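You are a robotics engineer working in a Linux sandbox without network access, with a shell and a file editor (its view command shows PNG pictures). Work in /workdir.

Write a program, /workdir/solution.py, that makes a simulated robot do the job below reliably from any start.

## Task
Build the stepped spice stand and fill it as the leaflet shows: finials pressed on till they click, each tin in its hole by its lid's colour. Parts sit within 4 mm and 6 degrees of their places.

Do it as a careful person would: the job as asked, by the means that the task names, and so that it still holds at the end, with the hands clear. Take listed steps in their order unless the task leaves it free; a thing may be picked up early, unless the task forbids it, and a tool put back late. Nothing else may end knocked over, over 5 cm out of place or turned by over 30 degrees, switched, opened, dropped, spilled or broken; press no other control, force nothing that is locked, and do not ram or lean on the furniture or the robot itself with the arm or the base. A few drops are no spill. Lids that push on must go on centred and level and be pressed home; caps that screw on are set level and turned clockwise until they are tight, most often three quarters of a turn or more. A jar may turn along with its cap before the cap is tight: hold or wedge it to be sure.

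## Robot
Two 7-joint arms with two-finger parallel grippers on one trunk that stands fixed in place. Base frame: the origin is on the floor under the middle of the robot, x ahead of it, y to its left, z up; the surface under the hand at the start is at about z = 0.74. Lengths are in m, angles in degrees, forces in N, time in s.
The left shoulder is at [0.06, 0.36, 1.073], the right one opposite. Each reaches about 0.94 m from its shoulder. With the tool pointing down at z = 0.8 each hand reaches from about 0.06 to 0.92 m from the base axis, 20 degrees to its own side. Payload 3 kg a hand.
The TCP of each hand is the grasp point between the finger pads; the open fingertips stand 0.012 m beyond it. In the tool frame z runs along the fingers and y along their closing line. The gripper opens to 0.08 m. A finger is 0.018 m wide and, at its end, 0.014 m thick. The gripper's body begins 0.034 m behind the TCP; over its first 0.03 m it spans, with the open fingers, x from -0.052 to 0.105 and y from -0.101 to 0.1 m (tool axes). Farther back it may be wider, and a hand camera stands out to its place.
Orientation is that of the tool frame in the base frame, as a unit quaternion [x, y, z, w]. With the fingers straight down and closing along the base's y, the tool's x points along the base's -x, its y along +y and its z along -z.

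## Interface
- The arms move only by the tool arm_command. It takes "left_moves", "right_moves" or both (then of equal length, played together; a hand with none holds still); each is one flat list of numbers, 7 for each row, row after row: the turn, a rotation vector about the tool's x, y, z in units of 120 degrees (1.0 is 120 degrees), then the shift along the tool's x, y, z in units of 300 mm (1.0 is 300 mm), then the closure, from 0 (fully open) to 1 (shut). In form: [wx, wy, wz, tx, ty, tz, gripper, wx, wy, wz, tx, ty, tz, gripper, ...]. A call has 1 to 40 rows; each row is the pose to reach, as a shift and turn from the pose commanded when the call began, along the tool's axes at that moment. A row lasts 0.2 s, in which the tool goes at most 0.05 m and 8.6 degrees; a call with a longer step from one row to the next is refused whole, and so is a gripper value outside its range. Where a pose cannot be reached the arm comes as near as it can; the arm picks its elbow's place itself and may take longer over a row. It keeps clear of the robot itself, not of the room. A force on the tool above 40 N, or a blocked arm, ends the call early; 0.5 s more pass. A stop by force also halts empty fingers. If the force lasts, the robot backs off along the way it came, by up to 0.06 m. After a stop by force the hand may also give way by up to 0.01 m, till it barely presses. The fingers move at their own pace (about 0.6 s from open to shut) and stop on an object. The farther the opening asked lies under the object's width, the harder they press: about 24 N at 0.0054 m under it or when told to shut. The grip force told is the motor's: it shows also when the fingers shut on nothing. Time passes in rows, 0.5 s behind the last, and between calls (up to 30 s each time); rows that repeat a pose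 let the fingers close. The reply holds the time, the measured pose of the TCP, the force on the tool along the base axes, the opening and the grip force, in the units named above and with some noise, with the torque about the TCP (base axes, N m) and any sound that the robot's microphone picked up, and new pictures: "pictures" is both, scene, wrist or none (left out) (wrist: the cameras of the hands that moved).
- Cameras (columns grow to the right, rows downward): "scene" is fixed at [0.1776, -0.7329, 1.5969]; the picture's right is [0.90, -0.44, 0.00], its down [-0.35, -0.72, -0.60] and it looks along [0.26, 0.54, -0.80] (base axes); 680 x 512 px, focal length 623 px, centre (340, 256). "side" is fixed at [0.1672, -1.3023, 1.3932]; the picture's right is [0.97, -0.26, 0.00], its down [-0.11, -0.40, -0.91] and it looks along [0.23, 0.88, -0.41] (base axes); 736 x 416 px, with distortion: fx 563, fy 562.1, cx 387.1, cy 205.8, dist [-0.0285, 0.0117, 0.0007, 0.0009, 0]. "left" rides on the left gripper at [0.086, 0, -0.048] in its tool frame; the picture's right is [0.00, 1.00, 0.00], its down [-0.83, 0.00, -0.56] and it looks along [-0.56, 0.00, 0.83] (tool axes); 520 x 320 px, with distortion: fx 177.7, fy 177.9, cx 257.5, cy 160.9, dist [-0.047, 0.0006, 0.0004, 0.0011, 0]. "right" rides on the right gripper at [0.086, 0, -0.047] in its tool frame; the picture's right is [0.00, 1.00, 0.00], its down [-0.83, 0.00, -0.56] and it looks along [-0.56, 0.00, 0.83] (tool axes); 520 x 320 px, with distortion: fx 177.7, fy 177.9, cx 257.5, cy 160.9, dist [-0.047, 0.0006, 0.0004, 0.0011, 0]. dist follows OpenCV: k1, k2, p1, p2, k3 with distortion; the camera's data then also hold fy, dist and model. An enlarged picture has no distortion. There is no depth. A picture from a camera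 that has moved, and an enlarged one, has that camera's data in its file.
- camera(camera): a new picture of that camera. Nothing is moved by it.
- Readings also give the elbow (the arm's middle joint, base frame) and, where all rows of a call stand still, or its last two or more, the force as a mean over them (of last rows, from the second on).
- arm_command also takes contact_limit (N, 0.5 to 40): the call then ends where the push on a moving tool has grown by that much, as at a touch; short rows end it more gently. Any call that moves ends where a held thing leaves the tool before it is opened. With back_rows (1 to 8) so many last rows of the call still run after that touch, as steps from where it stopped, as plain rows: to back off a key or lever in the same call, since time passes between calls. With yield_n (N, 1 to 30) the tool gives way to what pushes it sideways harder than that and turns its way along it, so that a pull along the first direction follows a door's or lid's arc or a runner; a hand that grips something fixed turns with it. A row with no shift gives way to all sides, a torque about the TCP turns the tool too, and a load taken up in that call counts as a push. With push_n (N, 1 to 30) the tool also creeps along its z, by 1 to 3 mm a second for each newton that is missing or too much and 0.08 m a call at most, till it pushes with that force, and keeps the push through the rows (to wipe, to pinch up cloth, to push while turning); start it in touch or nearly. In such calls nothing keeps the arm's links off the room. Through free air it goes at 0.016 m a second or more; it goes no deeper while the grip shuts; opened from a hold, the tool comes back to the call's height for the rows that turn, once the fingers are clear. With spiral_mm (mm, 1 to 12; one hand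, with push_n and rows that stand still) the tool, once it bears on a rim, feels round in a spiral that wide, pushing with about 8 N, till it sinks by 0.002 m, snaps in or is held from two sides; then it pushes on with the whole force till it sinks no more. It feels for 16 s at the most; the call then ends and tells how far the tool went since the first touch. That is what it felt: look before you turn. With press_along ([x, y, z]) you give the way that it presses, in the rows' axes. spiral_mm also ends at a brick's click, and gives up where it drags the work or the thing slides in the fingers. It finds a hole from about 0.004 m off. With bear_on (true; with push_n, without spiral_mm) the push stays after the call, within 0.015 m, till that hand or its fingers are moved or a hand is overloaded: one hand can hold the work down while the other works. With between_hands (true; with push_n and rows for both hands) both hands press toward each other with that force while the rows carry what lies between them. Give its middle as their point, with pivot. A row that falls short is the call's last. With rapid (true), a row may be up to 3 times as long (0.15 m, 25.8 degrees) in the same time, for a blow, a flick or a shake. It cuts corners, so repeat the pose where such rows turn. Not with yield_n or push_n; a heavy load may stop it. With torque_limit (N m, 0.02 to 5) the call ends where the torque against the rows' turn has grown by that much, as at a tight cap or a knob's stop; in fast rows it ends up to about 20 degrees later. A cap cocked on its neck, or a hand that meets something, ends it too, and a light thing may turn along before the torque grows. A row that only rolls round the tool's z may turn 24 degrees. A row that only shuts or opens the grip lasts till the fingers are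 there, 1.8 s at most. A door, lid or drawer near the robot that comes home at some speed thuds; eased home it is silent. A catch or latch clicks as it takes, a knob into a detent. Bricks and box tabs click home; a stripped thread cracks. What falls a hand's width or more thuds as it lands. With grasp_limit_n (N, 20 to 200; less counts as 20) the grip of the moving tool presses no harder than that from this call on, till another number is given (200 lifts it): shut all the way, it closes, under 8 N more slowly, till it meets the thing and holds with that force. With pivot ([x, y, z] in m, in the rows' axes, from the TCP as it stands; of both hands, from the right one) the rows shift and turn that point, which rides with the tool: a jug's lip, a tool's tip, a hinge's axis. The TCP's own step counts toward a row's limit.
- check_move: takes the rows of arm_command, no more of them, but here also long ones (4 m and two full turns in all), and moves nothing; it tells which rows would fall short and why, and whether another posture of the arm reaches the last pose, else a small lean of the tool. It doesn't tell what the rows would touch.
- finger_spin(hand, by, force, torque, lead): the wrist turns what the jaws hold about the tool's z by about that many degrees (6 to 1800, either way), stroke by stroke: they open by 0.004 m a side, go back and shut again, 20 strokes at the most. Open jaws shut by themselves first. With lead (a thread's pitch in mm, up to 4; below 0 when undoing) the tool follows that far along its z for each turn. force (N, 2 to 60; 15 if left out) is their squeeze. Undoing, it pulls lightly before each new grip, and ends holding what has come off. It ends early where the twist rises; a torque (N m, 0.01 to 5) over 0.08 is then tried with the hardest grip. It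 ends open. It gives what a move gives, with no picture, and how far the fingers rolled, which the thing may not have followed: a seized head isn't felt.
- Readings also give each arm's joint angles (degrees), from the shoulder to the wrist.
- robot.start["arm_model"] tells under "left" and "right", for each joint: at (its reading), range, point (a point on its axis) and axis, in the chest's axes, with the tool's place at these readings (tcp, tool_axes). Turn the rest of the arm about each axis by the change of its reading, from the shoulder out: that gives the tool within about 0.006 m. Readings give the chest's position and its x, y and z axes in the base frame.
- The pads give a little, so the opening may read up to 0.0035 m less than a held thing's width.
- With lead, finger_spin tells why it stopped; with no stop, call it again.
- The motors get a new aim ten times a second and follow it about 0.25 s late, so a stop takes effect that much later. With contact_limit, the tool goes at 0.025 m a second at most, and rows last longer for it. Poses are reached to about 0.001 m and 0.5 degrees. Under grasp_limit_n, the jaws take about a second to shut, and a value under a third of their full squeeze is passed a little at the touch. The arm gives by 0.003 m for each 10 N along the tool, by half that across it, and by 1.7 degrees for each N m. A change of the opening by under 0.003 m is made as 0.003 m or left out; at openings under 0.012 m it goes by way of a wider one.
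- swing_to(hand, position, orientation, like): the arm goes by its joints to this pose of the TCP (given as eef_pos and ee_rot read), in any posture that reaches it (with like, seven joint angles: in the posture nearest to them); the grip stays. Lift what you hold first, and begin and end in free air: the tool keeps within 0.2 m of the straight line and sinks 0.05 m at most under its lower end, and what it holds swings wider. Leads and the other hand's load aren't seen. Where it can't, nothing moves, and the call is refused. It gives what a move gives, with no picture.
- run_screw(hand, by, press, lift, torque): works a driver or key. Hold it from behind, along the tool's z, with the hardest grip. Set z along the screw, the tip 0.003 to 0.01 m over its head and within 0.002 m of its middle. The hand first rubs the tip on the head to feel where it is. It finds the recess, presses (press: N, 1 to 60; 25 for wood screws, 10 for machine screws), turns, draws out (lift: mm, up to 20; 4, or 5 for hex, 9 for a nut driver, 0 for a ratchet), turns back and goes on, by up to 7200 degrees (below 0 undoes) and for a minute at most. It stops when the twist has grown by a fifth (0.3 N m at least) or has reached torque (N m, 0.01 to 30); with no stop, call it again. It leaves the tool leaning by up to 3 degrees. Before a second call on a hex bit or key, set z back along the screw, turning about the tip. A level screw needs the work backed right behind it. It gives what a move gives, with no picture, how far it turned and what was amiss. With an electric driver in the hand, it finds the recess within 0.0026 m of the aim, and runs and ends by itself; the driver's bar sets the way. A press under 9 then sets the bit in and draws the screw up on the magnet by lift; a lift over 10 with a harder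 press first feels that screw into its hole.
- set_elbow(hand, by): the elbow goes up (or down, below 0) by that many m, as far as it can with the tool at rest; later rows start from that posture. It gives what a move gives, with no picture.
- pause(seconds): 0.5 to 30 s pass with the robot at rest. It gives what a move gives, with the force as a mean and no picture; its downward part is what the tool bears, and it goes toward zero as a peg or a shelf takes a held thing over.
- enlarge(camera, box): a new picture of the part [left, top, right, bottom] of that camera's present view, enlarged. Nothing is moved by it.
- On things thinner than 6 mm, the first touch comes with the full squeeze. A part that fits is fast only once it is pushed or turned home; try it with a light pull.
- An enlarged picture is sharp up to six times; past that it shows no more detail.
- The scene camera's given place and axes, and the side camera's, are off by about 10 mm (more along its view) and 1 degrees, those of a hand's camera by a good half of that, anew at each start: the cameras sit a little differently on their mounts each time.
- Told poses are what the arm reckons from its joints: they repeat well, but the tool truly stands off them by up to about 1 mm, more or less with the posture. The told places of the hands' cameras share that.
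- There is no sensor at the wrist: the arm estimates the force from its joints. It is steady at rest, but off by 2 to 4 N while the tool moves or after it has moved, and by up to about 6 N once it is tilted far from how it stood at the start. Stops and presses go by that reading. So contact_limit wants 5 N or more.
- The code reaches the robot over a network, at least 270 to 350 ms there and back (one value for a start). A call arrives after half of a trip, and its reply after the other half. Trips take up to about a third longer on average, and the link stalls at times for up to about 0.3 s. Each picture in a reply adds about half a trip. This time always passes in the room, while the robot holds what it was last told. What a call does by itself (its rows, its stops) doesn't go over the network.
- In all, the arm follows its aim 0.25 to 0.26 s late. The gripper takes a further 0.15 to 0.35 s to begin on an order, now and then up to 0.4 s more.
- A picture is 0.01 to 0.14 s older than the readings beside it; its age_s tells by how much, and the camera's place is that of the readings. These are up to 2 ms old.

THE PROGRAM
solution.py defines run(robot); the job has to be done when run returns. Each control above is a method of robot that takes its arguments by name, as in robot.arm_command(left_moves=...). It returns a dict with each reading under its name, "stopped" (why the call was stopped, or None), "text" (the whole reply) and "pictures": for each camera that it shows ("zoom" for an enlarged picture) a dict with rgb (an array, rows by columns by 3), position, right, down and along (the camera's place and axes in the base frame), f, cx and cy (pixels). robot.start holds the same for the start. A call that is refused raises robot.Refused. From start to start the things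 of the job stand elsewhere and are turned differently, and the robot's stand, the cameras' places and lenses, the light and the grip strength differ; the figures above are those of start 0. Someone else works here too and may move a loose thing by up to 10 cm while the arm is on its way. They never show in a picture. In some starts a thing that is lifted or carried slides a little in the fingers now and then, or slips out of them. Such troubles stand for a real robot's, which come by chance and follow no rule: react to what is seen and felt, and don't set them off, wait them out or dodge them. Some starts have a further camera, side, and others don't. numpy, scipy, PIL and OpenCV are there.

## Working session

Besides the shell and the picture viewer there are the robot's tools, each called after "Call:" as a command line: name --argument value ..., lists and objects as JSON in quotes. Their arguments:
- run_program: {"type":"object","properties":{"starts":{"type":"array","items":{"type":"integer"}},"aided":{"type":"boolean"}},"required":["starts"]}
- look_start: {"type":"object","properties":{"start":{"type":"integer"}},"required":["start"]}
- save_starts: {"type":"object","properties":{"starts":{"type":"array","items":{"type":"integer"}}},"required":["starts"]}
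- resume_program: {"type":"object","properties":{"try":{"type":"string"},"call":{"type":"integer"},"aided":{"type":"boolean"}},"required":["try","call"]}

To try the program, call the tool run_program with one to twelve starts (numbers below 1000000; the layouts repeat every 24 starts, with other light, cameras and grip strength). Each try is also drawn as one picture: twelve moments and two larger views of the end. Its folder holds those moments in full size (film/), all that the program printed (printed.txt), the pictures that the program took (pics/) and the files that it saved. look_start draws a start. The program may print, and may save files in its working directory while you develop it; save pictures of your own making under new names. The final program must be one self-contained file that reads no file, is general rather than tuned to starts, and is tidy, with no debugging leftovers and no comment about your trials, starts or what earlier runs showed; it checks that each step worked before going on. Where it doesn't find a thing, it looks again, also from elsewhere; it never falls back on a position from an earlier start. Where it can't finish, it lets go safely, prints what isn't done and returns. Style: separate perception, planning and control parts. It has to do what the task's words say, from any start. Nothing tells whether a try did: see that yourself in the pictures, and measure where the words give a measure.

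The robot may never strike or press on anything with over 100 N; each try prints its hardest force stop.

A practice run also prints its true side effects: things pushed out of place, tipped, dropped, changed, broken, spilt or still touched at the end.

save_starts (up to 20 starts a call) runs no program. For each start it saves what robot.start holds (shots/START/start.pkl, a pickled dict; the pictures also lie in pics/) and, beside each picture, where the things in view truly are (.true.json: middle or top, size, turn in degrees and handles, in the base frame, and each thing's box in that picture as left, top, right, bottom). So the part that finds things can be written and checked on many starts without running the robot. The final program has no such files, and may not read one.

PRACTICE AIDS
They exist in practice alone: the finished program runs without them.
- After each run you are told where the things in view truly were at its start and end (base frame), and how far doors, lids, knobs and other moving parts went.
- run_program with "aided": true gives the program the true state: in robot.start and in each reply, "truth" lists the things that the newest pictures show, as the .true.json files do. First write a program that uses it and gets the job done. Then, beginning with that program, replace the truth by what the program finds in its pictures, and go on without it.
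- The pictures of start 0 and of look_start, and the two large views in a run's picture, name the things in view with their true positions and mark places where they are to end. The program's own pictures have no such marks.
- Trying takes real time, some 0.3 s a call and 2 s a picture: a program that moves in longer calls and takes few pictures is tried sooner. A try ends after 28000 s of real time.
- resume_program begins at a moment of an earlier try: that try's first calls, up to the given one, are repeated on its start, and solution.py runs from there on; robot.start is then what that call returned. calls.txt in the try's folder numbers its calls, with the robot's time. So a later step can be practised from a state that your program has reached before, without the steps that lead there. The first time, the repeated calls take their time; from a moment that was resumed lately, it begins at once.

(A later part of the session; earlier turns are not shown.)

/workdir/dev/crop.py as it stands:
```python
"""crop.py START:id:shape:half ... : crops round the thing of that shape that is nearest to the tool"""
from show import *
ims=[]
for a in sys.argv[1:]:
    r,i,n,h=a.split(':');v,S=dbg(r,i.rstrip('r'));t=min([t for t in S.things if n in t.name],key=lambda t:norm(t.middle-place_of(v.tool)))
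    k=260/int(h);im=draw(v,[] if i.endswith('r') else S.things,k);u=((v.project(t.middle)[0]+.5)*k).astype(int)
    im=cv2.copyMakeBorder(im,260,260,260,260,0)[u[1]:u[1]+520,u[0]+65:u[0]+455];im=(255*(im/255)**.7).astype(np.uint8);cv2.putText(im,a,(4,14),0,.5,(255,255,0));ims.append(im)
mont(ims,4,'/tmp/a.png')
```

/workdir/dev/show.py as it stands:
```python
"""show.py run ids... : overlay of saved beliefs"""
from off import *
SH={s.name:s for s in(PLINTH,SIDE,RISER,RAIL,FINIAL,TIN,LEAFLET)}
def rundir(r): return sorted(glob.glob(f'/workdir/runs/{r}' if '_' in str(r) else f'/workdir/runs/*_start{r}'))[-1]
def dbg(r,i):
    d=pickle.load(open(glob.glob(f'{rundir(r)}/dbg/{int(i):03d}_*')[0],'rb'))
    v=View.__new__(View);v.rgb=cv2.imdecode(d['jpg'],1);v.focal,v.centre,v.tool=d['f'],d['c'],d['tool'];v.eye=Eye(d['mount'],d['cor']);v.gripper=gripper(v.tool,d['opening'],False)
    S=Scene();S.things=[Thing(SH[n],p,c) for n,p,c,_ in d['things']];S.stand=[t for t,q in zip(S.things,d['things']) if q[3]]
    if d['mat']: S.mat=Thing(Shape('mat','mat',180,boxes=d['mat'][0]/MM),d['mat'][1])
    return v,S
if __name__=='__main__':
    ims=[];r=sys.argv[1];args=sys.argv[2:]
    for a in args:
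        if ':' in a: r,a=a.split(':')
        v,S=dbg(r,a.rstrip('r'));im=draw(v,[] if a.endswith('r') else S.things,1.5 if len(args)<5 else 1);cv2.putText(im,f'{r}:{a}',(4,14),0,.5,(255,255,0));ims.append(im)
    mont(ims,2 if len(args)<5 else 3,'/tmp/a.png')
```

Call:
run_program --starts '[1,3,8,10,11,12,13,14,15,16,17,18]'

```text
start 1: the program ran to its end; ended at 508 s after 282 calls; force stops 0; side effects: none; picture: runs/016_start1/film.png
truly, at the start (base frame, m): rack plinth middle [0.456, -0.049, 0.769], turned -91.0 degrees; stepped side middle [0.442, -0.249, 0.799], turned -91.0 degrees; stepped side middle [0.441, -0.299, 0.799], turned -91.0 degrees; riser block middle [0.503, -0.449, 0.768], turned -152.0 degrees; holed rail middle [0.589, -0.052, 0.756], turned -91.0 degrees; holed rail middle [0.675, -0.054, 0.756], turned -91.0 degrees; basil tin middle [0.611, 0.161, 0.792], turned -106.0 degrees; caraway tin middle [0.454, 0.247, 0.792], turned -56.0 degrees; chilli tin middle [0.533, 0.255, 0.792], turned -87.0 degrees; fennel tin middle [0.703, 0.15, 0.792], turned 94.0 degrees; juniper tin middle [0.371, 0.261, 0.792], turned -168.0 degrees; mace tin middle [0.537, 0.19, 0.792], turned -21.0 degrees; mustard tin middle [0.7, 0.26, 0.792], turned 25.0 degrees; nigella tin middle [0.413, 0.15, 0.792], turned 90.0 degrees; sesame tin middle [0.613, 0.254, 0.792], turned 132.0 degrees; sumac tin middle [0.475, 0.164, 0.792], turned -106.0 degrees
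truly, at the end (base frame, m): rack plinth middle [0.455, -0.049, 0.769], turned -91.0 degrees; stepped side middle [0.453, -0.186, 0.807], turned -91.0 degrees; stepped side middle [0.457, 0.088, 0.807], turned -91.0 degrees; riser block middle [0.486, -0.05, 0.789], turned -90.0 degrees; holed rail middle [0.485, -0.1, 0.831], turned 89.0 degrees; holed rail middle [0.424, -0.048, 0.806], turned -91.0 degrees; basil tin middle [0.611, 0.161, 0.792], turned -106.0 degrees; caraway tin middle [0.454, 0.247, 0.792], turned -56.0 degrees; chilli tin middle [0.533, 0.255, 0.792], turned -87.0 degrees; fennel tin middle [0.703, 0.15, 0.792], turned 94.0 degrees; juniper tin middle [0.371, 0.261, 0.792], turned -168.0 degrees; mace tin middle [0.537, 0.19, 0.792], turned -21.0 degrees; mustard tin middle [0.7, 0.26, 0.792], turned 25.0 degrees; nigella tin middle [0.413, 0.15, 0.792], turned 90.0 degrees; sesame tin middle [0.613, 0.254, 0.792], turned 132.0 degrees; sumac tin middle [0.475, 0.164, 0.792], turned -106.0 degrees
back rail: the holed rail slipped out of the fingers
back rail: the back rail doesn't sit in its place
not done: back rail, front left finial, front right finial, back left finial, back right finial, green tin, brown tin, red tin, teal tin, blue tin, orange tin, yellow tin, black tin, white tin, purple tin
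seated 4 t 507.8 cpu 71

start 3: the program ran to its end; ended at 693 s after 331 calls; force stops 0; side effects: none; picture: runs/016_start3/film.png
truly, at the start (base frame, m): rack plinth middle [0.408, -0.043, 0.769], turned -90.0 degrees; stepped side middle [0.399, -0.243, 0.799], turned -90.0 degrees; stepped side middle [0.4, -0.293, 0.799], turned -90.0 degrees; riser block middle [0.57, -0.391, 0.769], turned -6.0 degrees; holed rail middle [0.541, -0.042, 0.756], turned -90.0 degrees; holed rail middle [0.627, -0.041, 0.756], turned -90.0 degrees; basil tin middle [0.564, 0.154, 0.792], turned -136.0 degrees; caraway tin middle [0.421, 0.237, 0.792], turned -88.0 degrees; chilli tin middle [0.49, 0.341, 0.758], turned -178.0 degrees; fennel tin middle [0.625, 0.172, 0.792], turned -105.0 degrees; juniper tin middle [0.327, 0.291, 0.78], turned 39.0 degrees; mace tin middle [0.489, 0.171, 0.792], turned -71.0 degrees; mustard tin middle [0.625, 0.239, 0.792], turned -105.0 degrees; nigella tin middle [0.332, 0.21, 0.792], turned -160.0 degrees; sesame tin middle [0.557, 0.239, 0.792], turned -71.0 degrees; sumac tin middle [0.403, 0.167, 0.792], turned -139.0 degrees
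truly, at the end (base frame, m): rack plinth middle [0.409, -0.043, 0.769], turned -90.0 degrees; stepped side middle [0.408, 0.094, 0.807], turned -90.0 degrees; stepped side middle [0.41, -0.18, 0.807], turned -90.0 degrees; riser block middle [0.44, -0.043, 0.789], turned 90.0 degrees; holed rail middle [0.441, -0.043, 0.841], turned 91.0 degrees; holed rail middle [0.379, -0.043, 0.806], turned -89.0 degrees; basil tin middle [0.441, 0.059, 0.847], turned -90.0 degrees; caraway tin middle [0.441, 0.007, 0.847], turned -102.0 degrees; chilli tin middle [0.441, -0.042, 0.847], turned -48.0 degrees; fennel tin middle [0.442, -0.093, 0.847], turned -134.0 degrees; juniper tin middle [0.442, -0.146, 0.847], turned 9.0 degrees; mace tin middle [0.377, 0.059, 0.812], turned -160.0 degrees; mustard tin middle [0.377, 0.009, 0.812], turned -89.0 degrees; nigella tin middle [0.379, -0.043, 0.812], turned 141.0 degrees; sesame tin middle [0.38, -0.094, 0.812], turned -145.0 degrees; sumac tin middle [0.381, -0.145, 0.812], turned 162.0 degrees
back rail: the holed rail slipped out of the fingers
the stand is built and filled
seated 19 t 693.2 cpu 64

start 8: the program ran to its end; ended at 632 s after 313 calls; force stops 0; side effects: none; picture: runs/016_start8/film.png
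truly, at the start (base frame, m): rack plinth middle [0.426, -0.09, 0.769], turned -88.0 degrees; stepped side middle [0.421, -0.291, 0.799], turned -88.0 degrees; stepped side middle [0.423, -0.341, 0.799], turned -88.0 degrees; riser block middle [0.506, -0.495, 0.767], turned -24.0 degrees; holed rail middle [0.559, -0.087, 0.756], turned -88.0 degrees; holed rail middle [0.645, -0.084, 0.756], turned -88.0 degrees; basil tin middle [0.57, 0.127, 0.792], turned -103.0 degrees; caraway tin middle [0.433, 0.19, 0.792], turned -86.0 degrees; chilli tin middle [0.489, 0.212, 0.792], turned -33.0 degrees; fennel tin middle [0.638, 0.129, 0.792], turned -103.0 degrees; juniper tin middle [0.35, 0.222, 0.792], turned -159.0 degrees; mace tin middle [0.502, 0.125, 0.792], turned -69.0 degrees; mustard tin middle [0.637, 0.196, 0.792], turned -103.0 degrees; nigella tin middle [0.367, 0.121, 0.792], turned -86.0 degrees; sesame tin middle [0.579, 0.214, 0.792], turned -82.0 degrees; sumac tin middle [0.435, 0.123, 0.792], turned -103.0 degrees
truly, at the end (base frame, m): rack plinth middle [0.426, -0.09, 0.769], turned -88.0 degrees; stepped side middle [0.43, -0.228, 0.807], turned -88.0 degrees; stepped side middle [0.423, 0.046, 0.807], turned -89.0 degrees; riser block middle [0.457, -0.09, 0.789], turned 91.0 degrees; holed rail middle [0.458, -0.09, 0.841], turned 92.0 degrees; holed rail middle [0.396, -0.091, 0.806], turned -88.0 degrees; basil tin middle [0.456, 0.012, 0.847], turned -72.0 degrees; caraway tin middle [0.457, -0.04, 0.847], turned -85.0 degrees; chilli tin middle [0.459, -0.092, 0.847], turned -61.0 degrees; fennel tin middle [0.461, -0.142, 0.847], turned -131.0 degrees; juniper tin middle [0.462, -0.193, 0.847], turned 158.0 degrees; mace tin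 middle [0.393, 0.01, 0.812], turned 172.0 degrees; mustard tin middle [0.394, -0.039, 0.812], turned -88.0 degrees; nigella tin middle [0.397, -0.091, 0.812], turned -129.0 degrees; sesame tin middle [0.397, -0.141, 0.812], turned -65.0 degrees; sumac tin middle [0.4, -0.193, 0.812], turned -162.0 degrees
the stand is built and filled
seated 19 t 631.4 cpu 62

start 10: the program ran to its end; ended at 677 s after 342 calls; force stops 0; side effects: none; picture: runs/016_start10/film.png
truly, at the start (base frame, m): rack plinth middle [0.542, -0.116, 0.769], turned -91.0 degrees; stepped side middle [0.53, -0.316, 0.799], turned -91.0 degrees; stepped side middle [0.529, -0.366, 0.799], turned -91.0 degrees; riser block middle [0.724, -0.479, 0.769], turned 9.0 degrees; holed rail middle [0.675, -0.118, 0.756], turned -91.0 degrees; holed rail middle [0.761, -0.119, 0.756], turned -91.0 degrees; basil tin middle [0.696, 0.095, 0.792], turned -106.0 degrees; caraway tin middle [0.561, 0.163, 0.792], turned -89.0 degrees; chilli tin middle [0.629, 0.163, 0.792], turned -72.0 degrees; fennel tin middle [0.764, 0.094, 0.792], turned -106.0 degrees; juniper tin middle [0.481, 0.185, 0.792], turned -126.0 degrees; mace tin middle [0.628, 0.096, 0.792], turned -72.0 degrees; mustard tin middle [0.789, 0.182, 0.792], turned 53.0 degrees; nigella tin middle [0.492, 0.097, 0.792], turned -89.0 degrees; sesame tin middle [0.697, 0.162, 0.792], turned -72.0 degrees; sumac tin middle [0.56, 0.096, 0.792], turned -106.0 degrees
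truly, at the end (base frame, m): rack plinth middle [0.543, -0.116, 0.769], turned -91.0 degrees; stepped side middle [0.545, 0.021, 0.807], turned -91.0 degrees; stepped side middle [0.542, -0.253, 0.807], turned -91.0 degrees; riser block middle [0.574, -0.116, 0.789], turned 89.0 degrees; holed rail middle [0.575, -0.117, 0.841], turned 89.0 degrees; holed rail middle [0.512, -0.116, 0.806], turned -90.0 degrees; basil tin middle [0.575, -0.015, 0.847], turned -136.0 degrees; caraway tin middle [0.575, -0.066, 0.847], turned -134.0 degrees; chilli tin middle [0.575, -0.117, 0.847], turned -117.0 degrees; fennel tin middle [0.574, -0.168, 0.847], turned -137.0 degrees; juniper tin middle [0.573, -0.219, 0.847], turned -156.0 degrees; mace tin middle [0.513, -0.015, 0.812], turned -7.0 degrees; mustard tin middle [0.513, -0.065, 0.812], turned 67.0 degrees; nigella tin middle [0.512, -0.116, 0.812], turned -165.0 degrees; sesame tin middle [0.511, -0.167, 0.812], turned -147.0 degrees; sumac tin middle [0.511, -0.218, 0.812], turned -77.0 degrees
right side: the stepped side isn't in the fingers as it was
front rail: the holed rail slipped out of the fingers
the stand is built and filled
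seated 19 t 676.6 cpu 62

start 11: the program ran to its end; ended at 713 s after 353 calls; force stops 1, the hardest at 41 N; side effects: none; picture: runs/016_start11/film.png
truly, at the start (base frame, m): rack plinth middle [0.371, -0.063, 0.769], turned -93.0 degrees; stepped side middle [0.352, -0.263, 0.799], turned -93.0 degrees; stepped side middle [0.35, -0.313, 0.799], turned -93.0 degrees; riser block middle [0.458, -0.44, 0.769], turned -178.0 degrees; holed rail middle [0.504, -0.069, 0.756], turned -93.0 degrees; holed rail middle [0.59, -0.073, 0.756], turned -93.0 degrees; basil tin middle [0.531, 0.143, 0.792], turned -108.0 degrees; caraway tin middle [0.398, 0.216, 0.792], turned -91.0 degrees; chilli tin middle [0.466, 0.213, 0.792], turned -74.0 degrees; fennel tin middle [0.599, 0.14, 0.792], turned -108.0 degrees; juniper tin middle [0.302, 0.247, 0.792], turned -121.0 degrees; mace tin middle [0.463, 0.146, 0.792], turned -74.0 degrees; mustard tin middle [0.61, 0.226, 0.792], turned 31.0 degrees; nigella tin middle [0.311, 0.138, 0.792], turned -112.0 degrees; sesame tin middle [0.544, 0.304, 0.758], turned -3.0 degrees; sumac tin middle [0.395, 0.149, 0.792], turned -108.0 degrees
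truly, at the end (base frame, m): rack plinth middle [0.372, -0.063, 0.769], turned -92.0 degrees; stepped side middle [0.378, 0.073, 0.807], turned -92.0 degrees; stepped side middle [0.367, -0.201, 0.807], turned -92.0 degrees; riser block middle [0.404, -0.065, 0.789], turned -92.0 degrees; holed rail middle [0.404, -0.066, 0.841], turned 88.0 degrees; holed rail middle [0.342, -0.062, 0.806], turned 88.0 degrees; basil tin middle [0.408, 0.035, 0.847], turned -155.0 degrees; caraway tin middle [0.407, -0.015, 0.847], turned -122.0 degrees; chilli tin middle [0.405, -0.066, 0.847], turned -75.0 degrees; fennel tin middle [0.402, -0.118, 0.847], turned -124.0 degrees; juniper tin middle [0.4, -0.169, 0.847], turned -152.0 degrees; mace tin middle [0.346, 0.04, 0.812], turned -165.0 degrees; mustard tin middle [0.344, -0.011, 0.812], turned 44.0 degrees; nigella tin middle [0.343, -0.062, 0.812], turned -159.0 degrees; sesame tin middle [0.341, -0.112, 0.812], turned 172.0 degrees; sumac tin middle [0.339, -0.165, 0.812], turned -137.0 degrees
right side: the right hand didn't get through: stopped in row 3 (right hand): the force on the tool passed its limit at 41 N (the readings are from after the stop); the commanded pose is now the measured one
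white tin: the white tin isn't where it was
purple tin: the purple tin slipped out of the fingers
the stand is built and filled
seated 19 t 712.7 cpu 73

start 12: the program ran to its end; ended at 637 s after 314 calls; force stops 0; side effects: none; picture: runs/016_start12/film.png
truly, at the start (base frame, m): rack plinth middle [0.413, -0.142, 0.769], turned -92.0 degrees; stepped side middle [0.397, -0.342, 0.799], turned -92.0 degrees; stepped side middle [0.395, -0.392, 0.799], turned -92.0 degrees; riser block middle [0.478, -0.474, 0.769], turned -2.0 degrees; holed rail middle [0.546, -0.146, 0.756], turned -92.0 degrees; holed rail middle [0.632, -0.149, 0.756], turned -92.0 degrees; basil tin middle [0.57, 0.066, 0.792], turned -107.0 degrees; caraway tin middle [0.436, 0.137, 0.792], turned -90.0 degrees; chilli tin middle [0.504, 0.135, 0.792], turned -73.0 degrees; fennel tin middle [0.623, 0.033, 0.792], turned 1.0 degrees; juniper tin middle [0.377, 0.194, 0.78], turned -158.0 degrees; mace tin middle [0.504, 0.049, 0.792], turned 96.0 degrees; mustard tin middle [0.649, 0.14, 0.792], turned -179.0 degrees; nigella tin middle [0.366, 0.072, 0.792], turned -90.0 degrees; sesame tin middle [0.572, 0.133, 0.792], turned -73.0 degrees; sumac tin middle [0.434, 0.07, 0.792], turned -107.0 degrees
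truly, at the end (base frame, m): rack plinth middle [0.413, -0.142, 0.769], turned -92.0 degrees; stepped side middle [0.409, -0.279, 0.807], turned -92.0 degrees; stepped side middle [0.416, -0.005, 0.807], turned -92.0 degrees; riser block middle [0.443, -0.143, 0.789], turned 88.0 degrees; holed rail middle [0.444, -0.144, 0.841], turned 89.0 degrees; holed rail middle [0.382, -0.141, 0.806], turned -92.0 degrees; basil tin middle [0.446, -0.041, 0.847], turned -154.0 degrees; caraway tin middle [0.445, -0.093, 0.847], turned -136.0 degrees; chilli tin middle [0.444, -0.144, 0.847], turned -119.0 degrees; fennel tin middle [0.442, -0.194, 0.847], turned -16.0 degrees; juniper tin middle [0.441, -0.245, 0.847], turned 156.0 degrees; mace tin middle [0.385, -0.04, 0.812], turned 4.0 degrees; mustard tin middle [0.385, -0.091, 0.812], turned -166.0 degrees; nigella tin middle [0.383, -0.142, 0.812], turned -136.0 degrees; sesame tin middle [0.38, -0.192, 0.812], turned -134.0 degrees; sumac tin middle [0.379, -0.242, 0.812], turned -169.0 degrees
the stand is built and filled
seated 19 t 637.2 cpu 61

start 13: the program ran to its end; ended at 774 s after 391 calls; force stops 0; side effects: none; picture: runs/016_start13/film.png
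truly, at the start (base frame, m): rack plinth middle [0.416, -0.116, 0.769], turned -90.0 degrees; stepped side middle [0.405, -0.316, 0.799], turned -90.0 degrees; stepped side middle [0.405, -0.366, 0.799], turned -90.0 degrees; riser block middle [0.582, -0.499, 0.769], turned -17.0 degrees; holed rail middle [0.549, -0.117, 0.756], turned -90.0 degrees; holed rail middle [0.635, -0.117, 0.756], turned -90.0 degrees; basil tin middle [0.569, 0.096, 0.792], turned -105.0 degrees; caraway tin middle [0.436, 0.194, 0.792], turned -69.0 degrees; chilli tin middle [0.506, 0.218, 0.78], turned -18.0 degrees; fennel tin middle [0.637, 0.096, 0.792], turned -105.0 degrees; juniper tin middle [0.325, 0.272, 0.758], turned 0.0 degrees; mace tin middle [0.501, 0.096, 0.792], turned -71.0 degrees; mustard tin middle [0.645, 0.191, 0.792], turned -120.0 degrees; nigella tin middle [0.365, 0.097, 0.792], turned -88.0 degrees; sesame tin middle [0.569, 0.163, 0.792], turned -71.0 degrees; sumac tin middle [0.433, 0.097, 0.792], turned -105.0 degrees
truly, at the end (base frame, m): rack plinth middle [0.416, -0.116, 0.769], turned -91.0 degrees; stepped side middle [0.415, -0.254, 0.807], turned -91.0 degrees; stepped side middle [0.417, 0.02, 0.807], turned -91.0 degrees; riser block middle [0.447, -0.117, 0.789], turned 89.0 degrees; holed rail middle [0.447, -0.118, 0.841], turned 89.0 degrees; holed rail middle [0.385, -0.116, 0.806], turned -91.0 degrees; basil tin middle [0.449, -0.014, 0.847], turned -64.0 degrees; caraway tin middle [0.447, -0.065, 0.847], turned -85.0 degrees; chilli tin middle [0.448, -0.117, 0.847], turned -42.0 degrees; fennel tin middle [0.447, -0.168, 0.847], turned -106.0 degrees; juniper tin middle [0.325, 0.272, 0.758], turned 0.0 degrees; mace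 tin middle [0.512, 0.04, 0.77], turned -6.0 degrees; mustard tin middle [0.387, -0.066, 0.812], turned -76.0 degrees; nigella tin middle [0.386, -0.116, 0.812], turned -135.0 degrees; sesame tin middle [0.385, -0.166, 0.812], turned -132.0 degrees; sumac tin middle [0.385, -0.217, 0.812], turned -150.0 degrees
red tin: the red tin slipped out of the fingers
blue tin: no way to take the blue tin
blue tin: no way to take the blue tin
blue tin: no way to take the blue tin
blue tin: no way to take the blue tin
blue tin: no way to take the blue tin
blue tin: no way to take the blue tin
blue tin: no way to take the blue tin
blue tin: no way to take the blue tin
orange tin: the orange tin isn't where it was
orange tin: no way to take the orange tin
orange tin: no way to take the orange tin
orange tin: no way to take the orange tin
orange tin: no way to take the orange tin
orange tin: no way to take the orange tin
orange tin: no way to take the orange tin
orange tin: no way to take the orange tin
not done: blue tin, orange tin
seated 17 t 773.6 cpu 86

start 14: the program ran to its end; ended at 728 s after 356 calls; force stops 0; side effects: none; picture: runs/016_start14/film.png
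truly, at the start (base frame, m): rack plinth middle [0.535, -0.013, 0.769], turned -89.0 degrees; stepped side middle [0.528, -0.213, 0.799], turned -89.0 degrees; stepped side middle [0.529, -0.263, 0.799], turned -89.0 degrees; riser block middle [0.696, -0.4, 0.769], turned -45.0 degrees; holed rail middle [0.668, -0.011, 0.756], turned -89.0 degrees; holed rail middle [0.754, -0.01, 0.756], turned -89.0 degrees; basil tin middle [0.682, 0.202, 0.792], turned -104.0 degrees; caraway tin middle [0.545, 0.267, 0.792], turned -87.0 degrees; chilli tin middle [0.613, 0.268, 0.792], turned -70.0 degrees; fennel tin middle [0.745, 0.227, 0.792], turned -119.0 degrees; juniper tin middle [0.445, 0.359, 0.758], turned -179.0 degrees; mace tin middle [0.608, 0.189, 0.792], turned -64.0 degrees; mustard tin middle [0.76, 0.379, 0.758], turned -179.0 degrees; nigella tin middle [0.444, 0.178, 0.792], turned 85.0 degrees; sesame tin middle [0.694, 0.297, 0.792], turned 165.0 degrees; sumac tin middle [0.52, 0.188, 0.792], turned -118.0 degrees
truly, at the end (base frame, m): rack plinth middle [0.534, -0.013, 0.769], turned -89.0 degrees; stepped side middle [0.536, -0.151, 0.807], turned -89.0 degrees; stepped side middle [0.531, 0.123, 0.807], turned -89.0 degrees; riser block middle [0.565, -0.013, 0.789], turned 91.0 degrees; holed rail middle [0.503, -0.014, 0.806], turned 91.0 degrees; holed rail middle [0.565, -0.013, 0.841], turned -89.0 degrees; basil tin middle [0.564, 0.088, 0.847], turned -148.0 degrees; caraway tin middle [0.565, 0.037, 0.847], turned -116.0 degrees; chilli tin middle [0.565, -0.014, 0.847], turned -84.0 degrees; fennel tin middle [0.566, -0.065, 0.847], turned -133.0 degrees; juniper tin middle [0.568, -0.116, 0.847], turned -26.0 degrees; mace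 tin middle [0.501, 0.087, 0.812], turned -18.0 degrees; mustard tin middle [0.502, 0.037, 0.812], turned 37.0 degrees; nigella tin middle [0.503, -0.014, 0.812], turned 116.0 degrees; sesame tin middle [0.504, -0.066, 0.812], turned 91.0 degrees; sumac tin middle [0.503, -0.116, 0.812], turned -87.0 degrees
front right finial: the front right finial doesn't sit in its place
back right finial: the finial isn't in the fingers as it was
the stand is built and filled
seated 19 t 727.4 cpu 66

start 15: the program ran to its end; ended at 663 s after 326 calls; force stops 0; side effects: none; picture: runs/016_start15/film.png
truly, at the start (base frame, m): rack plinth middle [0.488, -0.013, 0.769], turned -89.0 degrees; stepped side middle [0.483, -0.213, 0.799], turned -89.0 degrees; stepped side middle [0.484, -0.263, 0.799], turned -89.0 degrees; riser block middle [0.558, -0.382, 0.769], turned 161.0 degrees; holed rail middle [0.621, -0.01, 0.756], turned -89.0 degrees; holed rail middle [0.707, -0.008, 0.756], turned -89.0 degrees; basil tin middle [0.635, 0.203, 0.792], turned -104.0 degrees; caraway tin middle [0.497, 0.267, 0.792], turned -87.0 degrees; chilli tin middle [0.565, 0.269, 0.792], turned -70.0 degrees; fennel tin middle [0.703, 0.205, 0.792], turned -104.0 degrees; juniper tin middle [0.435, 0.288, 0.792], turned 113.0 degrees; mace tin middle [0.567, 0.202, 0.792], turned -70.0 degrees; mustard tin middle [0.696, 0.285, 0.792], turned 168.0 degrees; nigella tin middle [0.403, 0.224, 0.792], turned 29.0 degrees; sesame tin middle [0.626, 0.376, 0.758], turned 3.0 degrees; sumac tin middle [0.499, 0.2, 0.792], turned -104.0 degrees
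truly, at the end (base frame, m): rack plinth middle [0.488, -0.013, 0.769], turned -89.0 degrees; stepped side middle [0.485, 0.124, 0.807], turned -89.0 degrees; stepped side middle [0.491, -0.15, 0.807], turned -89.0 degrees; riser block middle [0.518, -0.013, 0.789], turned -89.0 degrees; holed rail middle [0.519, -0.013, 0.841], turned 91.0 degrees; holed rail middle [0.458, -0.014, 0.806], turned -89.0 degrees; basil tin middle [0.518, 0.089, 0.847], turned -133.0 degrees; caraway tin middle [0.518, 0.037, 0.847], turned -116.0 degrees; chilli tin middle [0.52, -0.013, 0.847], turned -113.0 degrees; fennel tin middle [0.521, -0.064, 0.847], turned -132.0 degrees; juniper tin middle [0.522, -0.115, 0.847], turned 84.0 degrees; mace tin middle [0.455, 0.088, 0.812], turned -38.0 degrees; mustard tin middle [0.457, 0.037, 0.812], turned 167.0 degrees; nigella tin middle [0.458, -0.015, 0.812], turned -44.0 degrees; sesame tin middle [0.459, -0.065, 0.812], turned -53.0 degrees; sumac tin middle [0.461, -0.116, 0.812], turned -73.0 degrees
the stand is built and filled
seated 19 t 663.1 cpu 61

start 16: the program ran to its end; ended at 652 s after 323 calls; force stops 0; side effects: none; picture: runs/016_start16/film.png
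truly, at the start (base frame, m): rack plinth middle [0.488, -0.144, 0.769], turned -89.0 degrees; stepped side middle [0.481, -0.344, 0.799], turned -89.0 degrees; stepped side middle [0.482, -0.394, 0.799], turned -89.0 degrees; riser block middle [0.534, -0.546, 0.768], turned 141.0 degrees; holed rail middle [0.621, -0.142, 0.756], turned -89.0 degrees; holed rail middle [0.707, -0.14, 0.756], turned -89.0 degrees; basil tin middle [0.635, 0.071, 0.792], turned -104.0 degrees; caraway tin middle [0.458, 0.189, 0.78], turned -91.0 degrees; chilli tin middle [0.531, 0.163, 0.792], turned 1.0 degrees; fennel tin middle [0.725, 0.076, 0.792], turned 172.0 degrees; juniper tin middle [0.43, 0.135, 0.792], turned -87.0 degrees; mace tin middle [0.574, 0.064, 0.792], turned -125.0 degrees; mustard tin middle [0.735, 0.235, 0.758], turned -179.0 degrees; nigella tin middle [0.397, 0.072, 0.792], turned 176.0 degrees; sesame tin middle [0.634, 0.138, 0.792], turned -70.0 degrees; sumac tin middle [0.458, 0.069, 0.792], turned -104.0 degrees
truly, at the end (base frame, m): rack plinth middle [0.487, -0.144, 0.769], turned -89.0 degrees; stepped side middle [0.488, -0.28, 0.807], turned -89.0 degrees; stepped side middle [0.486, -0.006, 0.807], turned -89.0 degrees; riser block middle [0.518, -0.144, 0.789], turned -90.0 degrees; holed rail middle [0.518, -0.142, 0.841], turned 90.0 degrees; holed rail middle [0.456, -0.143, 0.806], turned -89.0 degrees; basil tin middle [0.518, -0.041, 0.847], turned -88.0 degrees; caraway tin middle [0.518, -0.091, 0.847], turned -106.0 degrees; chilli tin middle [0.519, -0.143, 0.847], turned -14.0 degrees; fennel tin middle [0.518, -0.193, 0.847], turned 143.0 degrees; juniper tin middle [0.518, -0.244, 0.847], turned -116.0 degrees;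 mace tin middle [0.456, -0.042, 0.812], turned -79.0 degrees; mustard tin middle [0.456, -0.093, 0.812], turned 27.0 degrees; nigella tin middle [0.457, -0.143, 0.812], turned 102.0 degrees; sesame tin middle [0.457, -0.194, 0.812], turned -145.0 degrees; sumac tin middle [0.457, -0.244, 0.812], turned -164.0 degrees
the stand is built and filled
seated 19 t 651.7 cpu 63

start 17: the program ran to its end; ended at 909 s after 476 calls; force stops 0; side effects: sr caraway on the floor; picture: runs/016_start17/film.png
truly, at the start (base frame, m): rack plinth middle [0.514, -0.045, 0.769], turned -90.0 degrees; stepped side middle [0.504, -0.245, 0.799], turned -90.0 degrees; stepped side middle [0.504, -0.295, 0.799], turned -90.0 degrees; riser block middle [0.686, -0.415, 0.769], turned 157.0 degrees; holed rail middle [0.647, -0.045, 0.756], turned -90.0 degrees; holed rail middle [0.757, -0.044, 0.756], turned 84.0 degrees; basil tin middle [0.665, 0.168, 0.792], turned -105.0 degrees; caraway tin middle [0.519, 0.268, 0.792], turned 93.0 degrees; chilli tin middle [0.591, 0.256, 0.792], turned -125.0 degrees; fennel tin middle [0.737, 0.207, 0.792], turned -13.0 degrees; juniper tin middle [0.444, 0.255, 0.792], turned -31.0 degrees; mace tin middle [0.597, 0.168, 0.792], turned -71.0 degrees; mustard tin middle [0.762, 0.337, 0.758], turned -180.0 degrees; nigella tin middle [0.461, 0.168, 0.792], turned -88.0 degrees; sesame tin middle [0.705, 0.289, 0.78], turned 165.0 degrees; sumac tin middle [0.529, 0.168, 0.792], turned -105.0 degrees
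truly, at the end (base frame, m): rack plinth middle [0.514, -0.044, 0.769], turned -90.0 degrees; stepped side middle [0.515, -0.181, 0.807], turned -90.0 degrees; stepped side middle [0.514, 0.093, 0.807], turned -90.0 degrees; riser block middle [0.545, -0.043, 0.789], turned -90.0 degrees; holed rail middle [0.484, -0.044, 0.806], turned 90.0 degrees; holed rail middle [0.545, -0.045, 0.841], turned 90.0 degrees; basil tin middle [0.545, 0.057, 0.847], turned -134.0 degrees; caraway tin middle [0.397, 0.471, 0.018], turned 101.0 degrees; chilli tin middle [0.545, -0.044, 0.847], turned -118.0 degrees; fennel tin middle [0.545, -0.096, 0.847], turned -58.0 degrees; juniper tin middle [0.545, -0.147, 0.847], turned -60.0 degrees; mace tin middle [0.483, 0.058, 0.812], turned -40.0 degrees; mustard tin middle [0.484, 0.007, 0.812], turned 36.0 degrees; nigella tin middle [0.483, -0.044, 0.812], turned -163.0 degrees; sesame tin middle [0.484, -0.095, 0.812], turned 165.0 degrees; sumac tin middle [0.484, -0.145, 0.812], turned -180.0 degrees
brown tin: the brown tin slipped out of the fingers
not done: brown tin
seated 18 t 908.7 cpu 119

start 18: the program ran to its end; ended at 662 s after 321 calls; force stops 0; side effects: none; picture: runs/016_start18/film.png
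truly, at the start (base frame, m): rack plinth middle [0.388, -0.078, 0.769], turned -90.0 degrees; stepped side middle [0.378, -0.278, 0.799], turned -90.0 degrees; stepped side middle [0.378, -0.328, 0.799], turned -90.0 degrees; riser block middle [0.536, -0.433, 0.769], turned 15.0 degrees; holed rail middle [0.521, -0.077, 0.756], turned -90.0 degrees; holed rail middle [0.607, -0.077, 0.756], turned -90.0 degrees; basil tin middle [0.539, 0.136, 0.792], turned -105.0 degrees; caraway tin middle [0.402, 0.202, 0.792], turned -88.0 degrees; chilli tin middle [0.47, 0.202, 0.792], turned -71.0 degrees; fennel tin middle [0.607, 0.136, 0.792], turned -105.0 degrees; juniper tin middle [0.323, 0.192, 0.792], turned 138.0 degrees; mace tin middle [0.471, 0.135, 0.792], turned -71.0 degrees; mustard tin middle [0.613, 0.309, 0.758], turned -3.0 degrees; nigella tin middle [0.335, 0.135, 0.792], turned -88.0 degrees; sesame tin middle [0.538, 0.203, 0.792], turned -71.0 degrees; sumac tin middle [0.403, 0.135, 0.792], turned -105.0 degrees
truly, at the end (base frame, m): rack plinth middle [0.389, -0.075, 0.769], turned -90.0 degrees; stepped side middle [0.388, 0.062, 0.807], turned -89.0 degrees; stepped side middle [0.389, -0.213, 0.807], turned -90.0 degrees; riser block middle [0.42, -0.075, 0.789], turned 90.0 degrees; holed rail middle [0.42, -0.075, 0.841], turned 90.0 degrees; holed rail middle [0.358, -0.076, 0.806], turned -90.0 degrees; basil tin middle [0.419, 0.028, 0.847], turned -150.0 degrees; caraway tin middle [0.419, -0.024, 0.847], turned -133.0 degrees; chilli tin middle [0.419, -0.075, 0.847], turned -130.0 degrees; fennel tin middle [0.419, -0.126, 0.847], turned -119.0 degrees; juniper tin middle [0.42, -0.177, 0.847], turned 78.0 degrees; mace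 tin middle [0.358, 0.026, 0.812], turned -161.0 degrees; mustard tin middle [0.358, -0.025, 0.812], turned 165.0 degrees; nigella tin middle [0.359, -0.075, 0.812], turned -133.0 degrees; sesame tin middle [0.359, -0.126, 0.812], turned -146.0 degrees; sumac tin middle [0.359, -0.177, 0.812], turned -165.0 degrees
the stand is built and filled
seated 19 t 662.1 cpu 64
```

```bash
cd /workdir; W=200 dev/tr 1 | awk '/TAKE holed/{n++} n>=2' | head -20; echo ==17; grep -B3 -A2 "slipped" runs/016_start17/trace.txt | sed -E 's/  +/ /g' | cut -c1-200; echo ==13;  W=200 dev/tr 13 | grep -E "TROUBLE|INSPECT|TAKE.*(red|orange|blue)|SETD" | head -40 | uniq -f3 | awk 'NR<9||/orange/' | head -14; echo == slips; grep -h -B2 "left the tool" runs/016_*/trace.txt | sed -E 's/  +/ /g' | cut -c1-170 | grep -v "^--" | grep -v "arm . 2 .0. 0. 0"
```

```text
 198.2 c100 TAKE holed rail right 1.6 [0. 0. 14.2] at [588.47 -51.39 756.28] lean 0 179 -1
 212.2 c106 TOOK holed rail moved [-0.72 0.05 0.68 -0.12 -0.23 0.01] cr 0.97 #44
 217.6 c107 TROUBLE insert the holed rail slipped out of the fingers
 225.4 c113 INSPECT [0.53 -0.05] gone [] new [] missing {'holed rail': 1} #47
 234.9 c119 INSPECT [0.42 -0.03] gone [] new [('holed rail', [497.0, -44.0, 817.0], 17)] missing {} #50
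 234.9 c119 TAKE holed rail right 4.0 [0. 0. 14.2] at [496.53 -44.1 817.01] lean 17 80 -1
 247.7 c124 TOOK holed rail moved [-0.44 0. 0.25 0.26 -0.26 0.16] cr 0.62 #53
 252.2 c127 sight back rail slid [1.09 -0.27 0.29 0.01 -0.43 0.2] stand [-0.12 -0.18 0.19 0.04] goal [0.04 -0.22 0.17 0.07] off [-0.3 0.09 42.65 0.03 -0.23 -0.07] cr 0.68 0.91 #55
 255.0 c130 sight back rail slid [-0.11 0.06 0.02 0.07 0.15 0.04] stand [0.01 -0.13 -0.04 -0.01] goal [0.1 -0.13 -0.06 -0.02] off [-0.19 0.32 23.57 -0.06 -0.1 -0.12] cr 0.7 0.93 #57
 259.6 c131 INSERTED back rail [0.55 0.23 -3.27 -1.08 -0.09 -0.31]
 263.4 c135 SEATED back rail False [-0.61 0.31 -0.72 0.64 -0.11 0.19] 0.14 #59 cpu 37
 263.4 c135 TROUBLE bring the back rail doesn't sit in its place
 271.4 c141 INSPECT [0.48 -0.05] gone ['holed rail'] new [] missing {'holed rail': 1} #62
 280.7 c147 INSPECT [0.42 -0.03] gone [] new [] missing {'holed rail': 1} #65
 290.1 c153 INSPECT [0.67 -0.03] gone [] new [] missing {'holed rail': 1} #68
 300.2 c159 INSPECT [0.42 -0.29] gone [] new [] missing {'holed rail': 1} #71
 313.4 c166 INSPECT [0.42 0.23] gone [] new [] missing {'holed rail': 1} #74
 324.9 c173 INSPECT [0.67 -0.29] gone [] new [] missing {'holed rail': 1} #77
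 337.8 c180 INSPECT [0.67 0.23] gone [] new [] missing {'holed rail': 1} #80
 349.4 c187 INSPECT [0.42 -0.55] gone [] new [] missing {'holed rail': 1} #83
==17
 396.2 c212 arm l 2 [0. 0. 0.] -> [519.2 266.9 819.2] F [0.7, -0.1, 0.0] w 0.0355 39.6
 396.2 c212 TOOK brown tin moved [ 0.37 -0.19 -0.36 0.15 0.06 -0.03] cr 0.85 [ 0.42 -0.37 4.08] #83
 399.3 c213 arm l 20 [-179.6 -146.7 -151.5] -> [527.9 179.4 914.6] F [-0.6, -1.5, 0.3] w 0.0 27.9 heard: thud stopped in row 10 (left hand): the held thing left the tool
 399.3 c213 TROUBLE insert the brown tin slipped out of the fingers
 401.9 c214 arm l 9 [ -55. -78.6 -146. ] -> [ 495. 89.6 1060.6] F [-0.8, -0.1, -0.3] w 0.0 27.6 heard: thud
 404.3 c216 arm l 5 [-114.2 89.6 -37.1] -> [ 614.9 179.4 1060.6] F [-0.6, -0.8, 0.4] w 0.0 27.6
==13
 411.2 c206 TAKE red tin right 0.7 [0. 0. 68.] at [507.25 218.68 780.83] lean 0 105 74
 427.9 c212 TROUBLE insert the red tin slipped out of the fingers
 435.7 c218 INSPECT [0.45 -0.12] gone [] new [('red tin', [548.0, -134.0, 770.0], 90)] missing {} #80
 435.7 c218 TAKE red tin right 3.7 [0. 0. 65.] at [548.38 -134.26 769.84] lean 90 -55 60
 463.3 c227 SETDOWN
 463.3 c227 TAKE red tin right 1.5 [0. 0. 68.] at [608.8 -152.43 792.2] lean 0 74 75
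 516.0 c252 TROUBLE bring no way to take the blue tin
 528.2 c259 INSPECT [0.33 0.27] gone [] new [] missing {} #93
 578.6 c295 TAKE orange tin left 2.2 [0. 0. 77.] at [501.43 96.71 792.57] lean 0 -90 -30
 585.2 c297 TROUBLE take the orange tin isn't where it was
 594.2 c303 INSPECT [0.5 0.1] gone [] new [('orange tin', [513.0, 41.0, 770.0], 90)] missing {} #122
 594.2 c303 TROUBLE bring no way to take the orange tin
 606.8 c309 TROUBLE bring no way to take the orange tin
 616.6 c315 TROUBLE bring no way to take the orange tin
== slips
 212.2 c106 TOOK holed rail moved [-0.72 0.05 0.68 -0.12 -0.23 0.01] cr 0.97 #44
 217.6 c107 arm r 20 [ -62.3 -0.4 -120. ] -> [526.3 -49.9 886.9] F [-1.9, 0.6, 1.0] w 0.0 0.1 stopped in row 20 (right hand): the held thing left the tool
 202.1 c103 TOOK holed rail moved [-0.39 1.82 0.93 -0.01 0.09 0.17] cr 0.97 #41
 205.6 c104 arm r 19 [248.8 0.7 -92.5] -> [ 622.6 -115.6 869.3] F [2.6, -0.4, 2.1] w 0.0 26.2 stopped in row 12 (right hand): the held thing left the tool
 664.1 c331 TOOK purple tin moved [ 0.94 0.31 -0.82 0.11 -0.07 -0.06] cr 0.8 [0.5 0.41 3.93] #118
 666.4 c332 arm l 20 [-195.6 -93.5 -120.3] -> [392. 118.5 870.7] F [0.9, -0.6, -2.6] w 0.0 18.6 stops so far: 1, the hardest at 41 N stopped in row 5 (left hand): the hel
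 421.0 c210 TOOK red tin moved [-1.9 0.83 -1.31 -0.01 0.11 -0.06] cr 0.81 [ 0.92 -0.23 3.89] #78
 426.4 c211 arm r 20 [ 255.5 117.9 -159.1] -> [457.9 -57.5 967.9] F [1.8, 0.6, 2.2] w 0.0336 37.8
 427.9 c212 arm r 4 [60. -0.4 28. ] -> [ 447.6 -116.5 940. ] F [0.3, 0.2, 0.9] w 0.0239 0.0 stopped in row 4 (right hand): the held thing left the tool
 396.2 c212 TOOK brown tin moved [ 0.37 -0.19 -0.36 0.15 0.06 -0.03] cr 0.85 [ 0.42 -0.37 4.08] #83
 399.3 c213 arm l 20 [-179.6 -146.7 -151.5] -> [527.9 179.4 914.6] F [-0.6, -1.5, 0.3] w 0.0 27.9 heard: thud stopped in row 10 (left hand): the held thing left the tool
 204.9 c102 TOOK holed rail moved [ 0.58 2.23 0.47 0.02 -0.27 0.16] cr 0.97 #44
 207.4 c103 arm r 20 [ -61.3 0.6 -120.5] -> [534.9 -39.3 871.3] F [-0.3, 2.5, -2.3] w 0.0024 0.0 stopped in row 6 (right hand): the held thing left the tool
```

```bash
cd /workdir/dev; python3 show.py 1 48 51 53 59 13:122 13:94 14:$(../dev/tr 14 | grep "SEATED.*False" | head -1 | sed -E 's/.*#([0-9]+).*/\1/') 10:$(ls ../runs/016_start10/dbg | grep trouble | head -1 | cut -c1-3) 14:$(ls ../runs/016_start14/dbg | grep trouble | tail -1 | cut -c1-3)
```

```text
(no output)
```

View /tmp/a.png

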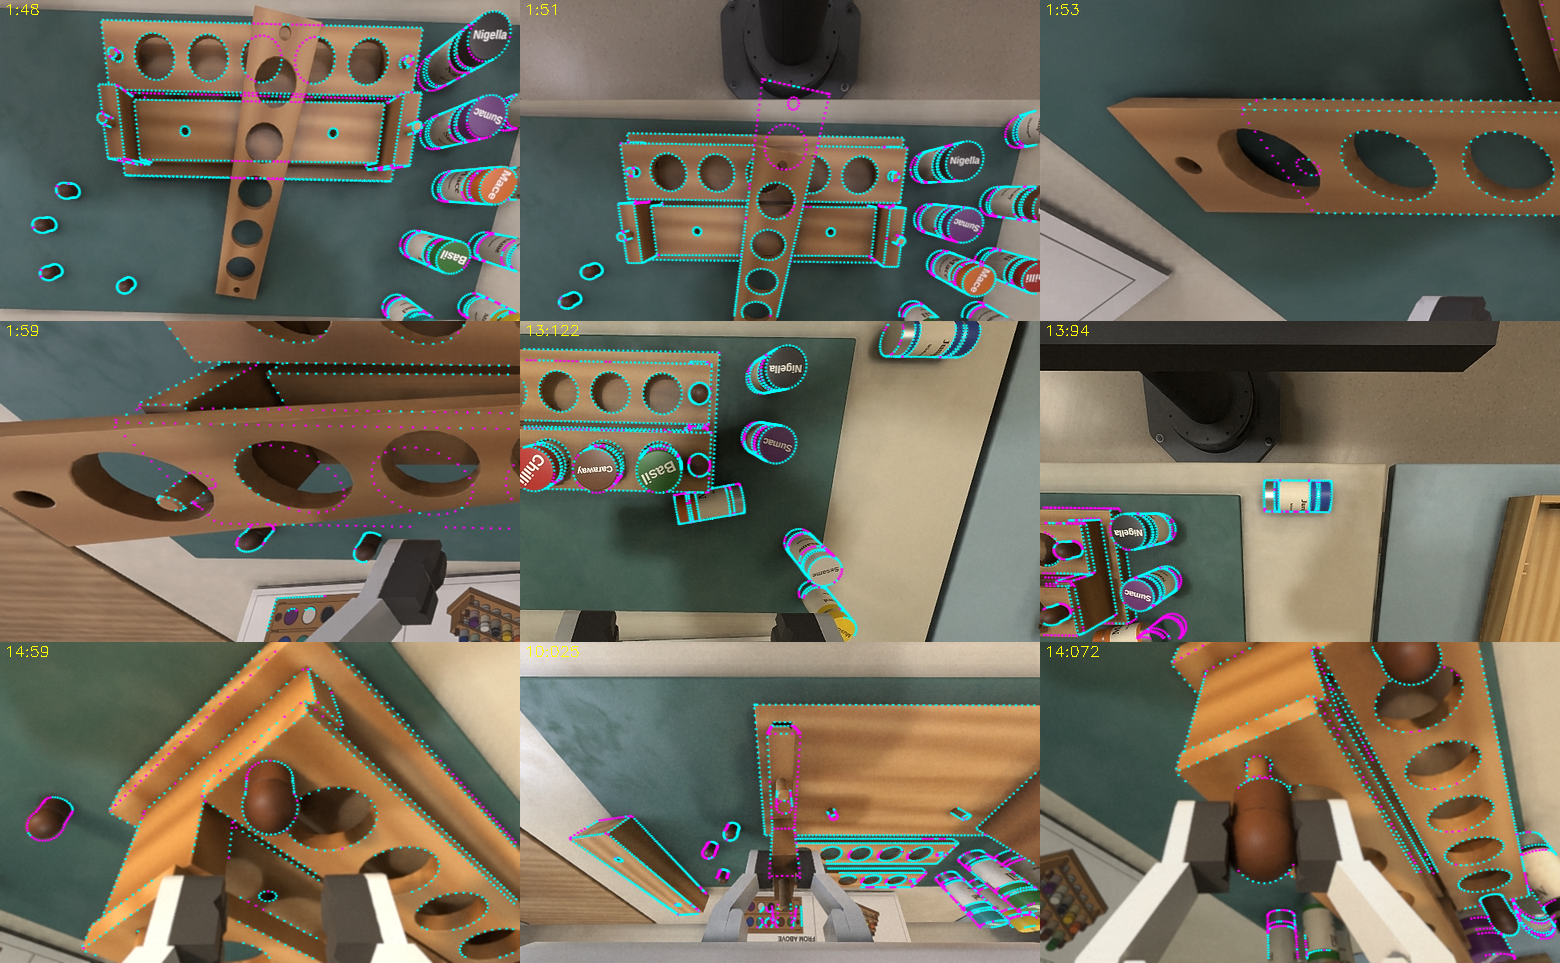

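```bash
cd /workdir; grep -B5 -A1 "TROUBLE" runs/016_start11/trace.txt | head -8 | sed -E 's/  +/ /g' | cut -c1-220; echo; grep -B6 -A0 "TROUBLE" runs/016_start10/trace.txt | head -7 | sed -E 's/  +/ /g' | cut -c1-220; echo; for r in 015 016; do echo run $r; grep -h " sight " runs/${r}_*/trace.txt | grep slid | sed -E 's/^ *[0-9.]+ c[0-9]+ sight //; s/[][]/ /g' | python3 -c "
import sys,numpy as np
big=[];n=0
for l in sys.stdin:
    name,rest=l.split('slid');v=np.array(rest.split()[:6],float);n+=1
    if np.abs(v[:3]).max()>2.5 or np.abs(v[3:]).max()>2.5: big.append((name.strip(),v.round(0).astype(int).tolist()))
print(n,big)"; done; dev/tr 14 | grep -B3 -A3 "SEATED.*False" | cut -c1-200
```

```text
 130.6 c61 arm r 2 [0. 0. 0.] -> [ 361.8 -313.7 818.3] F [0.5, -1.6, 1.8] w 0.0156 44.0
 130.6 c61 TOOK stepped side moved [-0.77 2.07 -0.22 0.12 -0.11 0.09] cr 0.76 #27
 133.7 c62 arm r 11 [-10.5 111.1 -45.6] -> [ 376.8 -203. 863.6] F [-0.8, -0.8, -1.7] w 0.015 43.8
 133.7 c63 sight right side slid [ 3.39 -0.34 -0.24 -1.28 -0.9 0.6 ] stand [ 0.22 1.58 -0.62 -0.07] goal [ 0.04 1.59 -0.55 -0.07] off [-3.01 -0.95 37.06 1.08 -0.8 -0.48] cr 0.43 0.87 #28
 135.7 c64 arm r 3 [-3.6 2.2 20.5] -> [ 380.8 -199.7 854.7] F [-1.2, -0.3, 1.9] w 0.0152 44.3 stops so far: 1, the hardest at 41 N stopped in row 3 (right hand): the force on the tool passed its limit at 41 N (the readin
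 135.7 c64 TROUBLE insert the right hand didn't get through: stopped in row 3 (right hand): the force on the tool passed its limit at 41 N (the readings are from after the stop); the commanded pose is now the measured on
 139.6 c65 arm r 11 [ 3.2 -109.5 20.4] -> [ 373.1 -308.9 836.2] F [-2.2, 0.4, -0.9] w 0.015 44.8 stops so far: 1, the hardest at 41 N
--

 110.1 c51 TAKE stepped side right 0.7 [12. 0. 66.] at [ 528.32 -365.55 799.57] lean 0 -1 -1
 113.5 c52 arm r 10 [ 11.4 -386.3 11.4] -> [ 540.3 -366.5 877.3] F [-0.5, -0.6, 0.3] w 0.0277 0.0
 117.5 c54 arm r 13 [ 0.5 0.3 59.1] {'contact_limit': 10} -> [ 539.6 -365.5 818.4] F [0.0, -0.7, 1.4] w 0.0277 0.1
 119.1 c55 arm r 2 [0. 0. 0.] -> [ 539.7 -365.5 817.4] F [-1.2, -1.3, 1.5] w 0.0156 33.9
 119.1 c55 TOOK stepped side moved [-0.47 -0.01 -0.06 0.04 -0.09 0.06] cr 0.83 #24
 122.2 c56 arm r 11 [-11.7 112.9 -44.6] -> [ 552.2 -252.6 862.7] F [-0.7, -2.4, 0.6] w 0.0156 34.1
 122.2 c57 TROUBLE sight the stepped side isn't in the fingers as it was

run 015
304 [('brown tin', [2, 0, 5, -1, -2, 0]), ('brown tin', [-3, 0, 3, 0, 1, 0]), ('back left finial', [-3, 0, -4, 0, -1, 0]), ('green tin', [-3, -1, 2, 0, 1, 0])]
run 016
426 [('right side', [3, 0, 0, -1, -1, 1]), ('riser', [0, 0, -1, 0, -4, 0]), ('riser', [3, 0, 0, 0, 1, 0]), ('riser', [-3, 0, 0, 0, 0, -1]), ('purple tin', [0, 0, 3, 0, 0, 0]), ('yellow tin', [0, 0, 4, 0, 0, 0])]
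 265.9 c135 sight front right finial slid [-1.48 -0.73 0.61 0.04 -0.98 0.] stand [0.17 0.75 -0.01 -0.25] goal [-0.86 1.28 0.1 -0.25] off [1.41 -0.1 33.23 0.54 -0.77 0.] cr 0.69 0.74 #57
 268.0 c137 sight front right finial slid [-0.06 -0.05 0.03 0.14 0.51 0.] stand [0.06 -0.33 -0.04 -0.05] goal [-0.08 -0.16 -0.03 -0.05] off [-0.87 0.74 13.98 -0.25 -0.12 0.] cr 0.52 0.78 #58
 271.2 c138 INSERTED front right finial [0.84 0.53 1.51 0.06 0.21 0.]
 274.8 c141 SEATED front right finial False [0.83 0.19 1.19 -0.06 0.27 0.] 0.33 #59 cpu 34
 274.8 c141 TROUBLE bring the front right finial doesn't sit in its place
 282.4 c147 INSPECT [0.51 -0.15] gone [] new [] missing {} #61
 293.7 c151 PRESSED True
```

```bash
cd /workdir/dev; python3 crop.py 10:25:side:200 10:25r:side:200 11:28:side:200 11:28r:side:200 14:59:finial:70 14:59r:finial:70 14:72:finial:90 14:72r:finial:90
```

```text
(no output)
```

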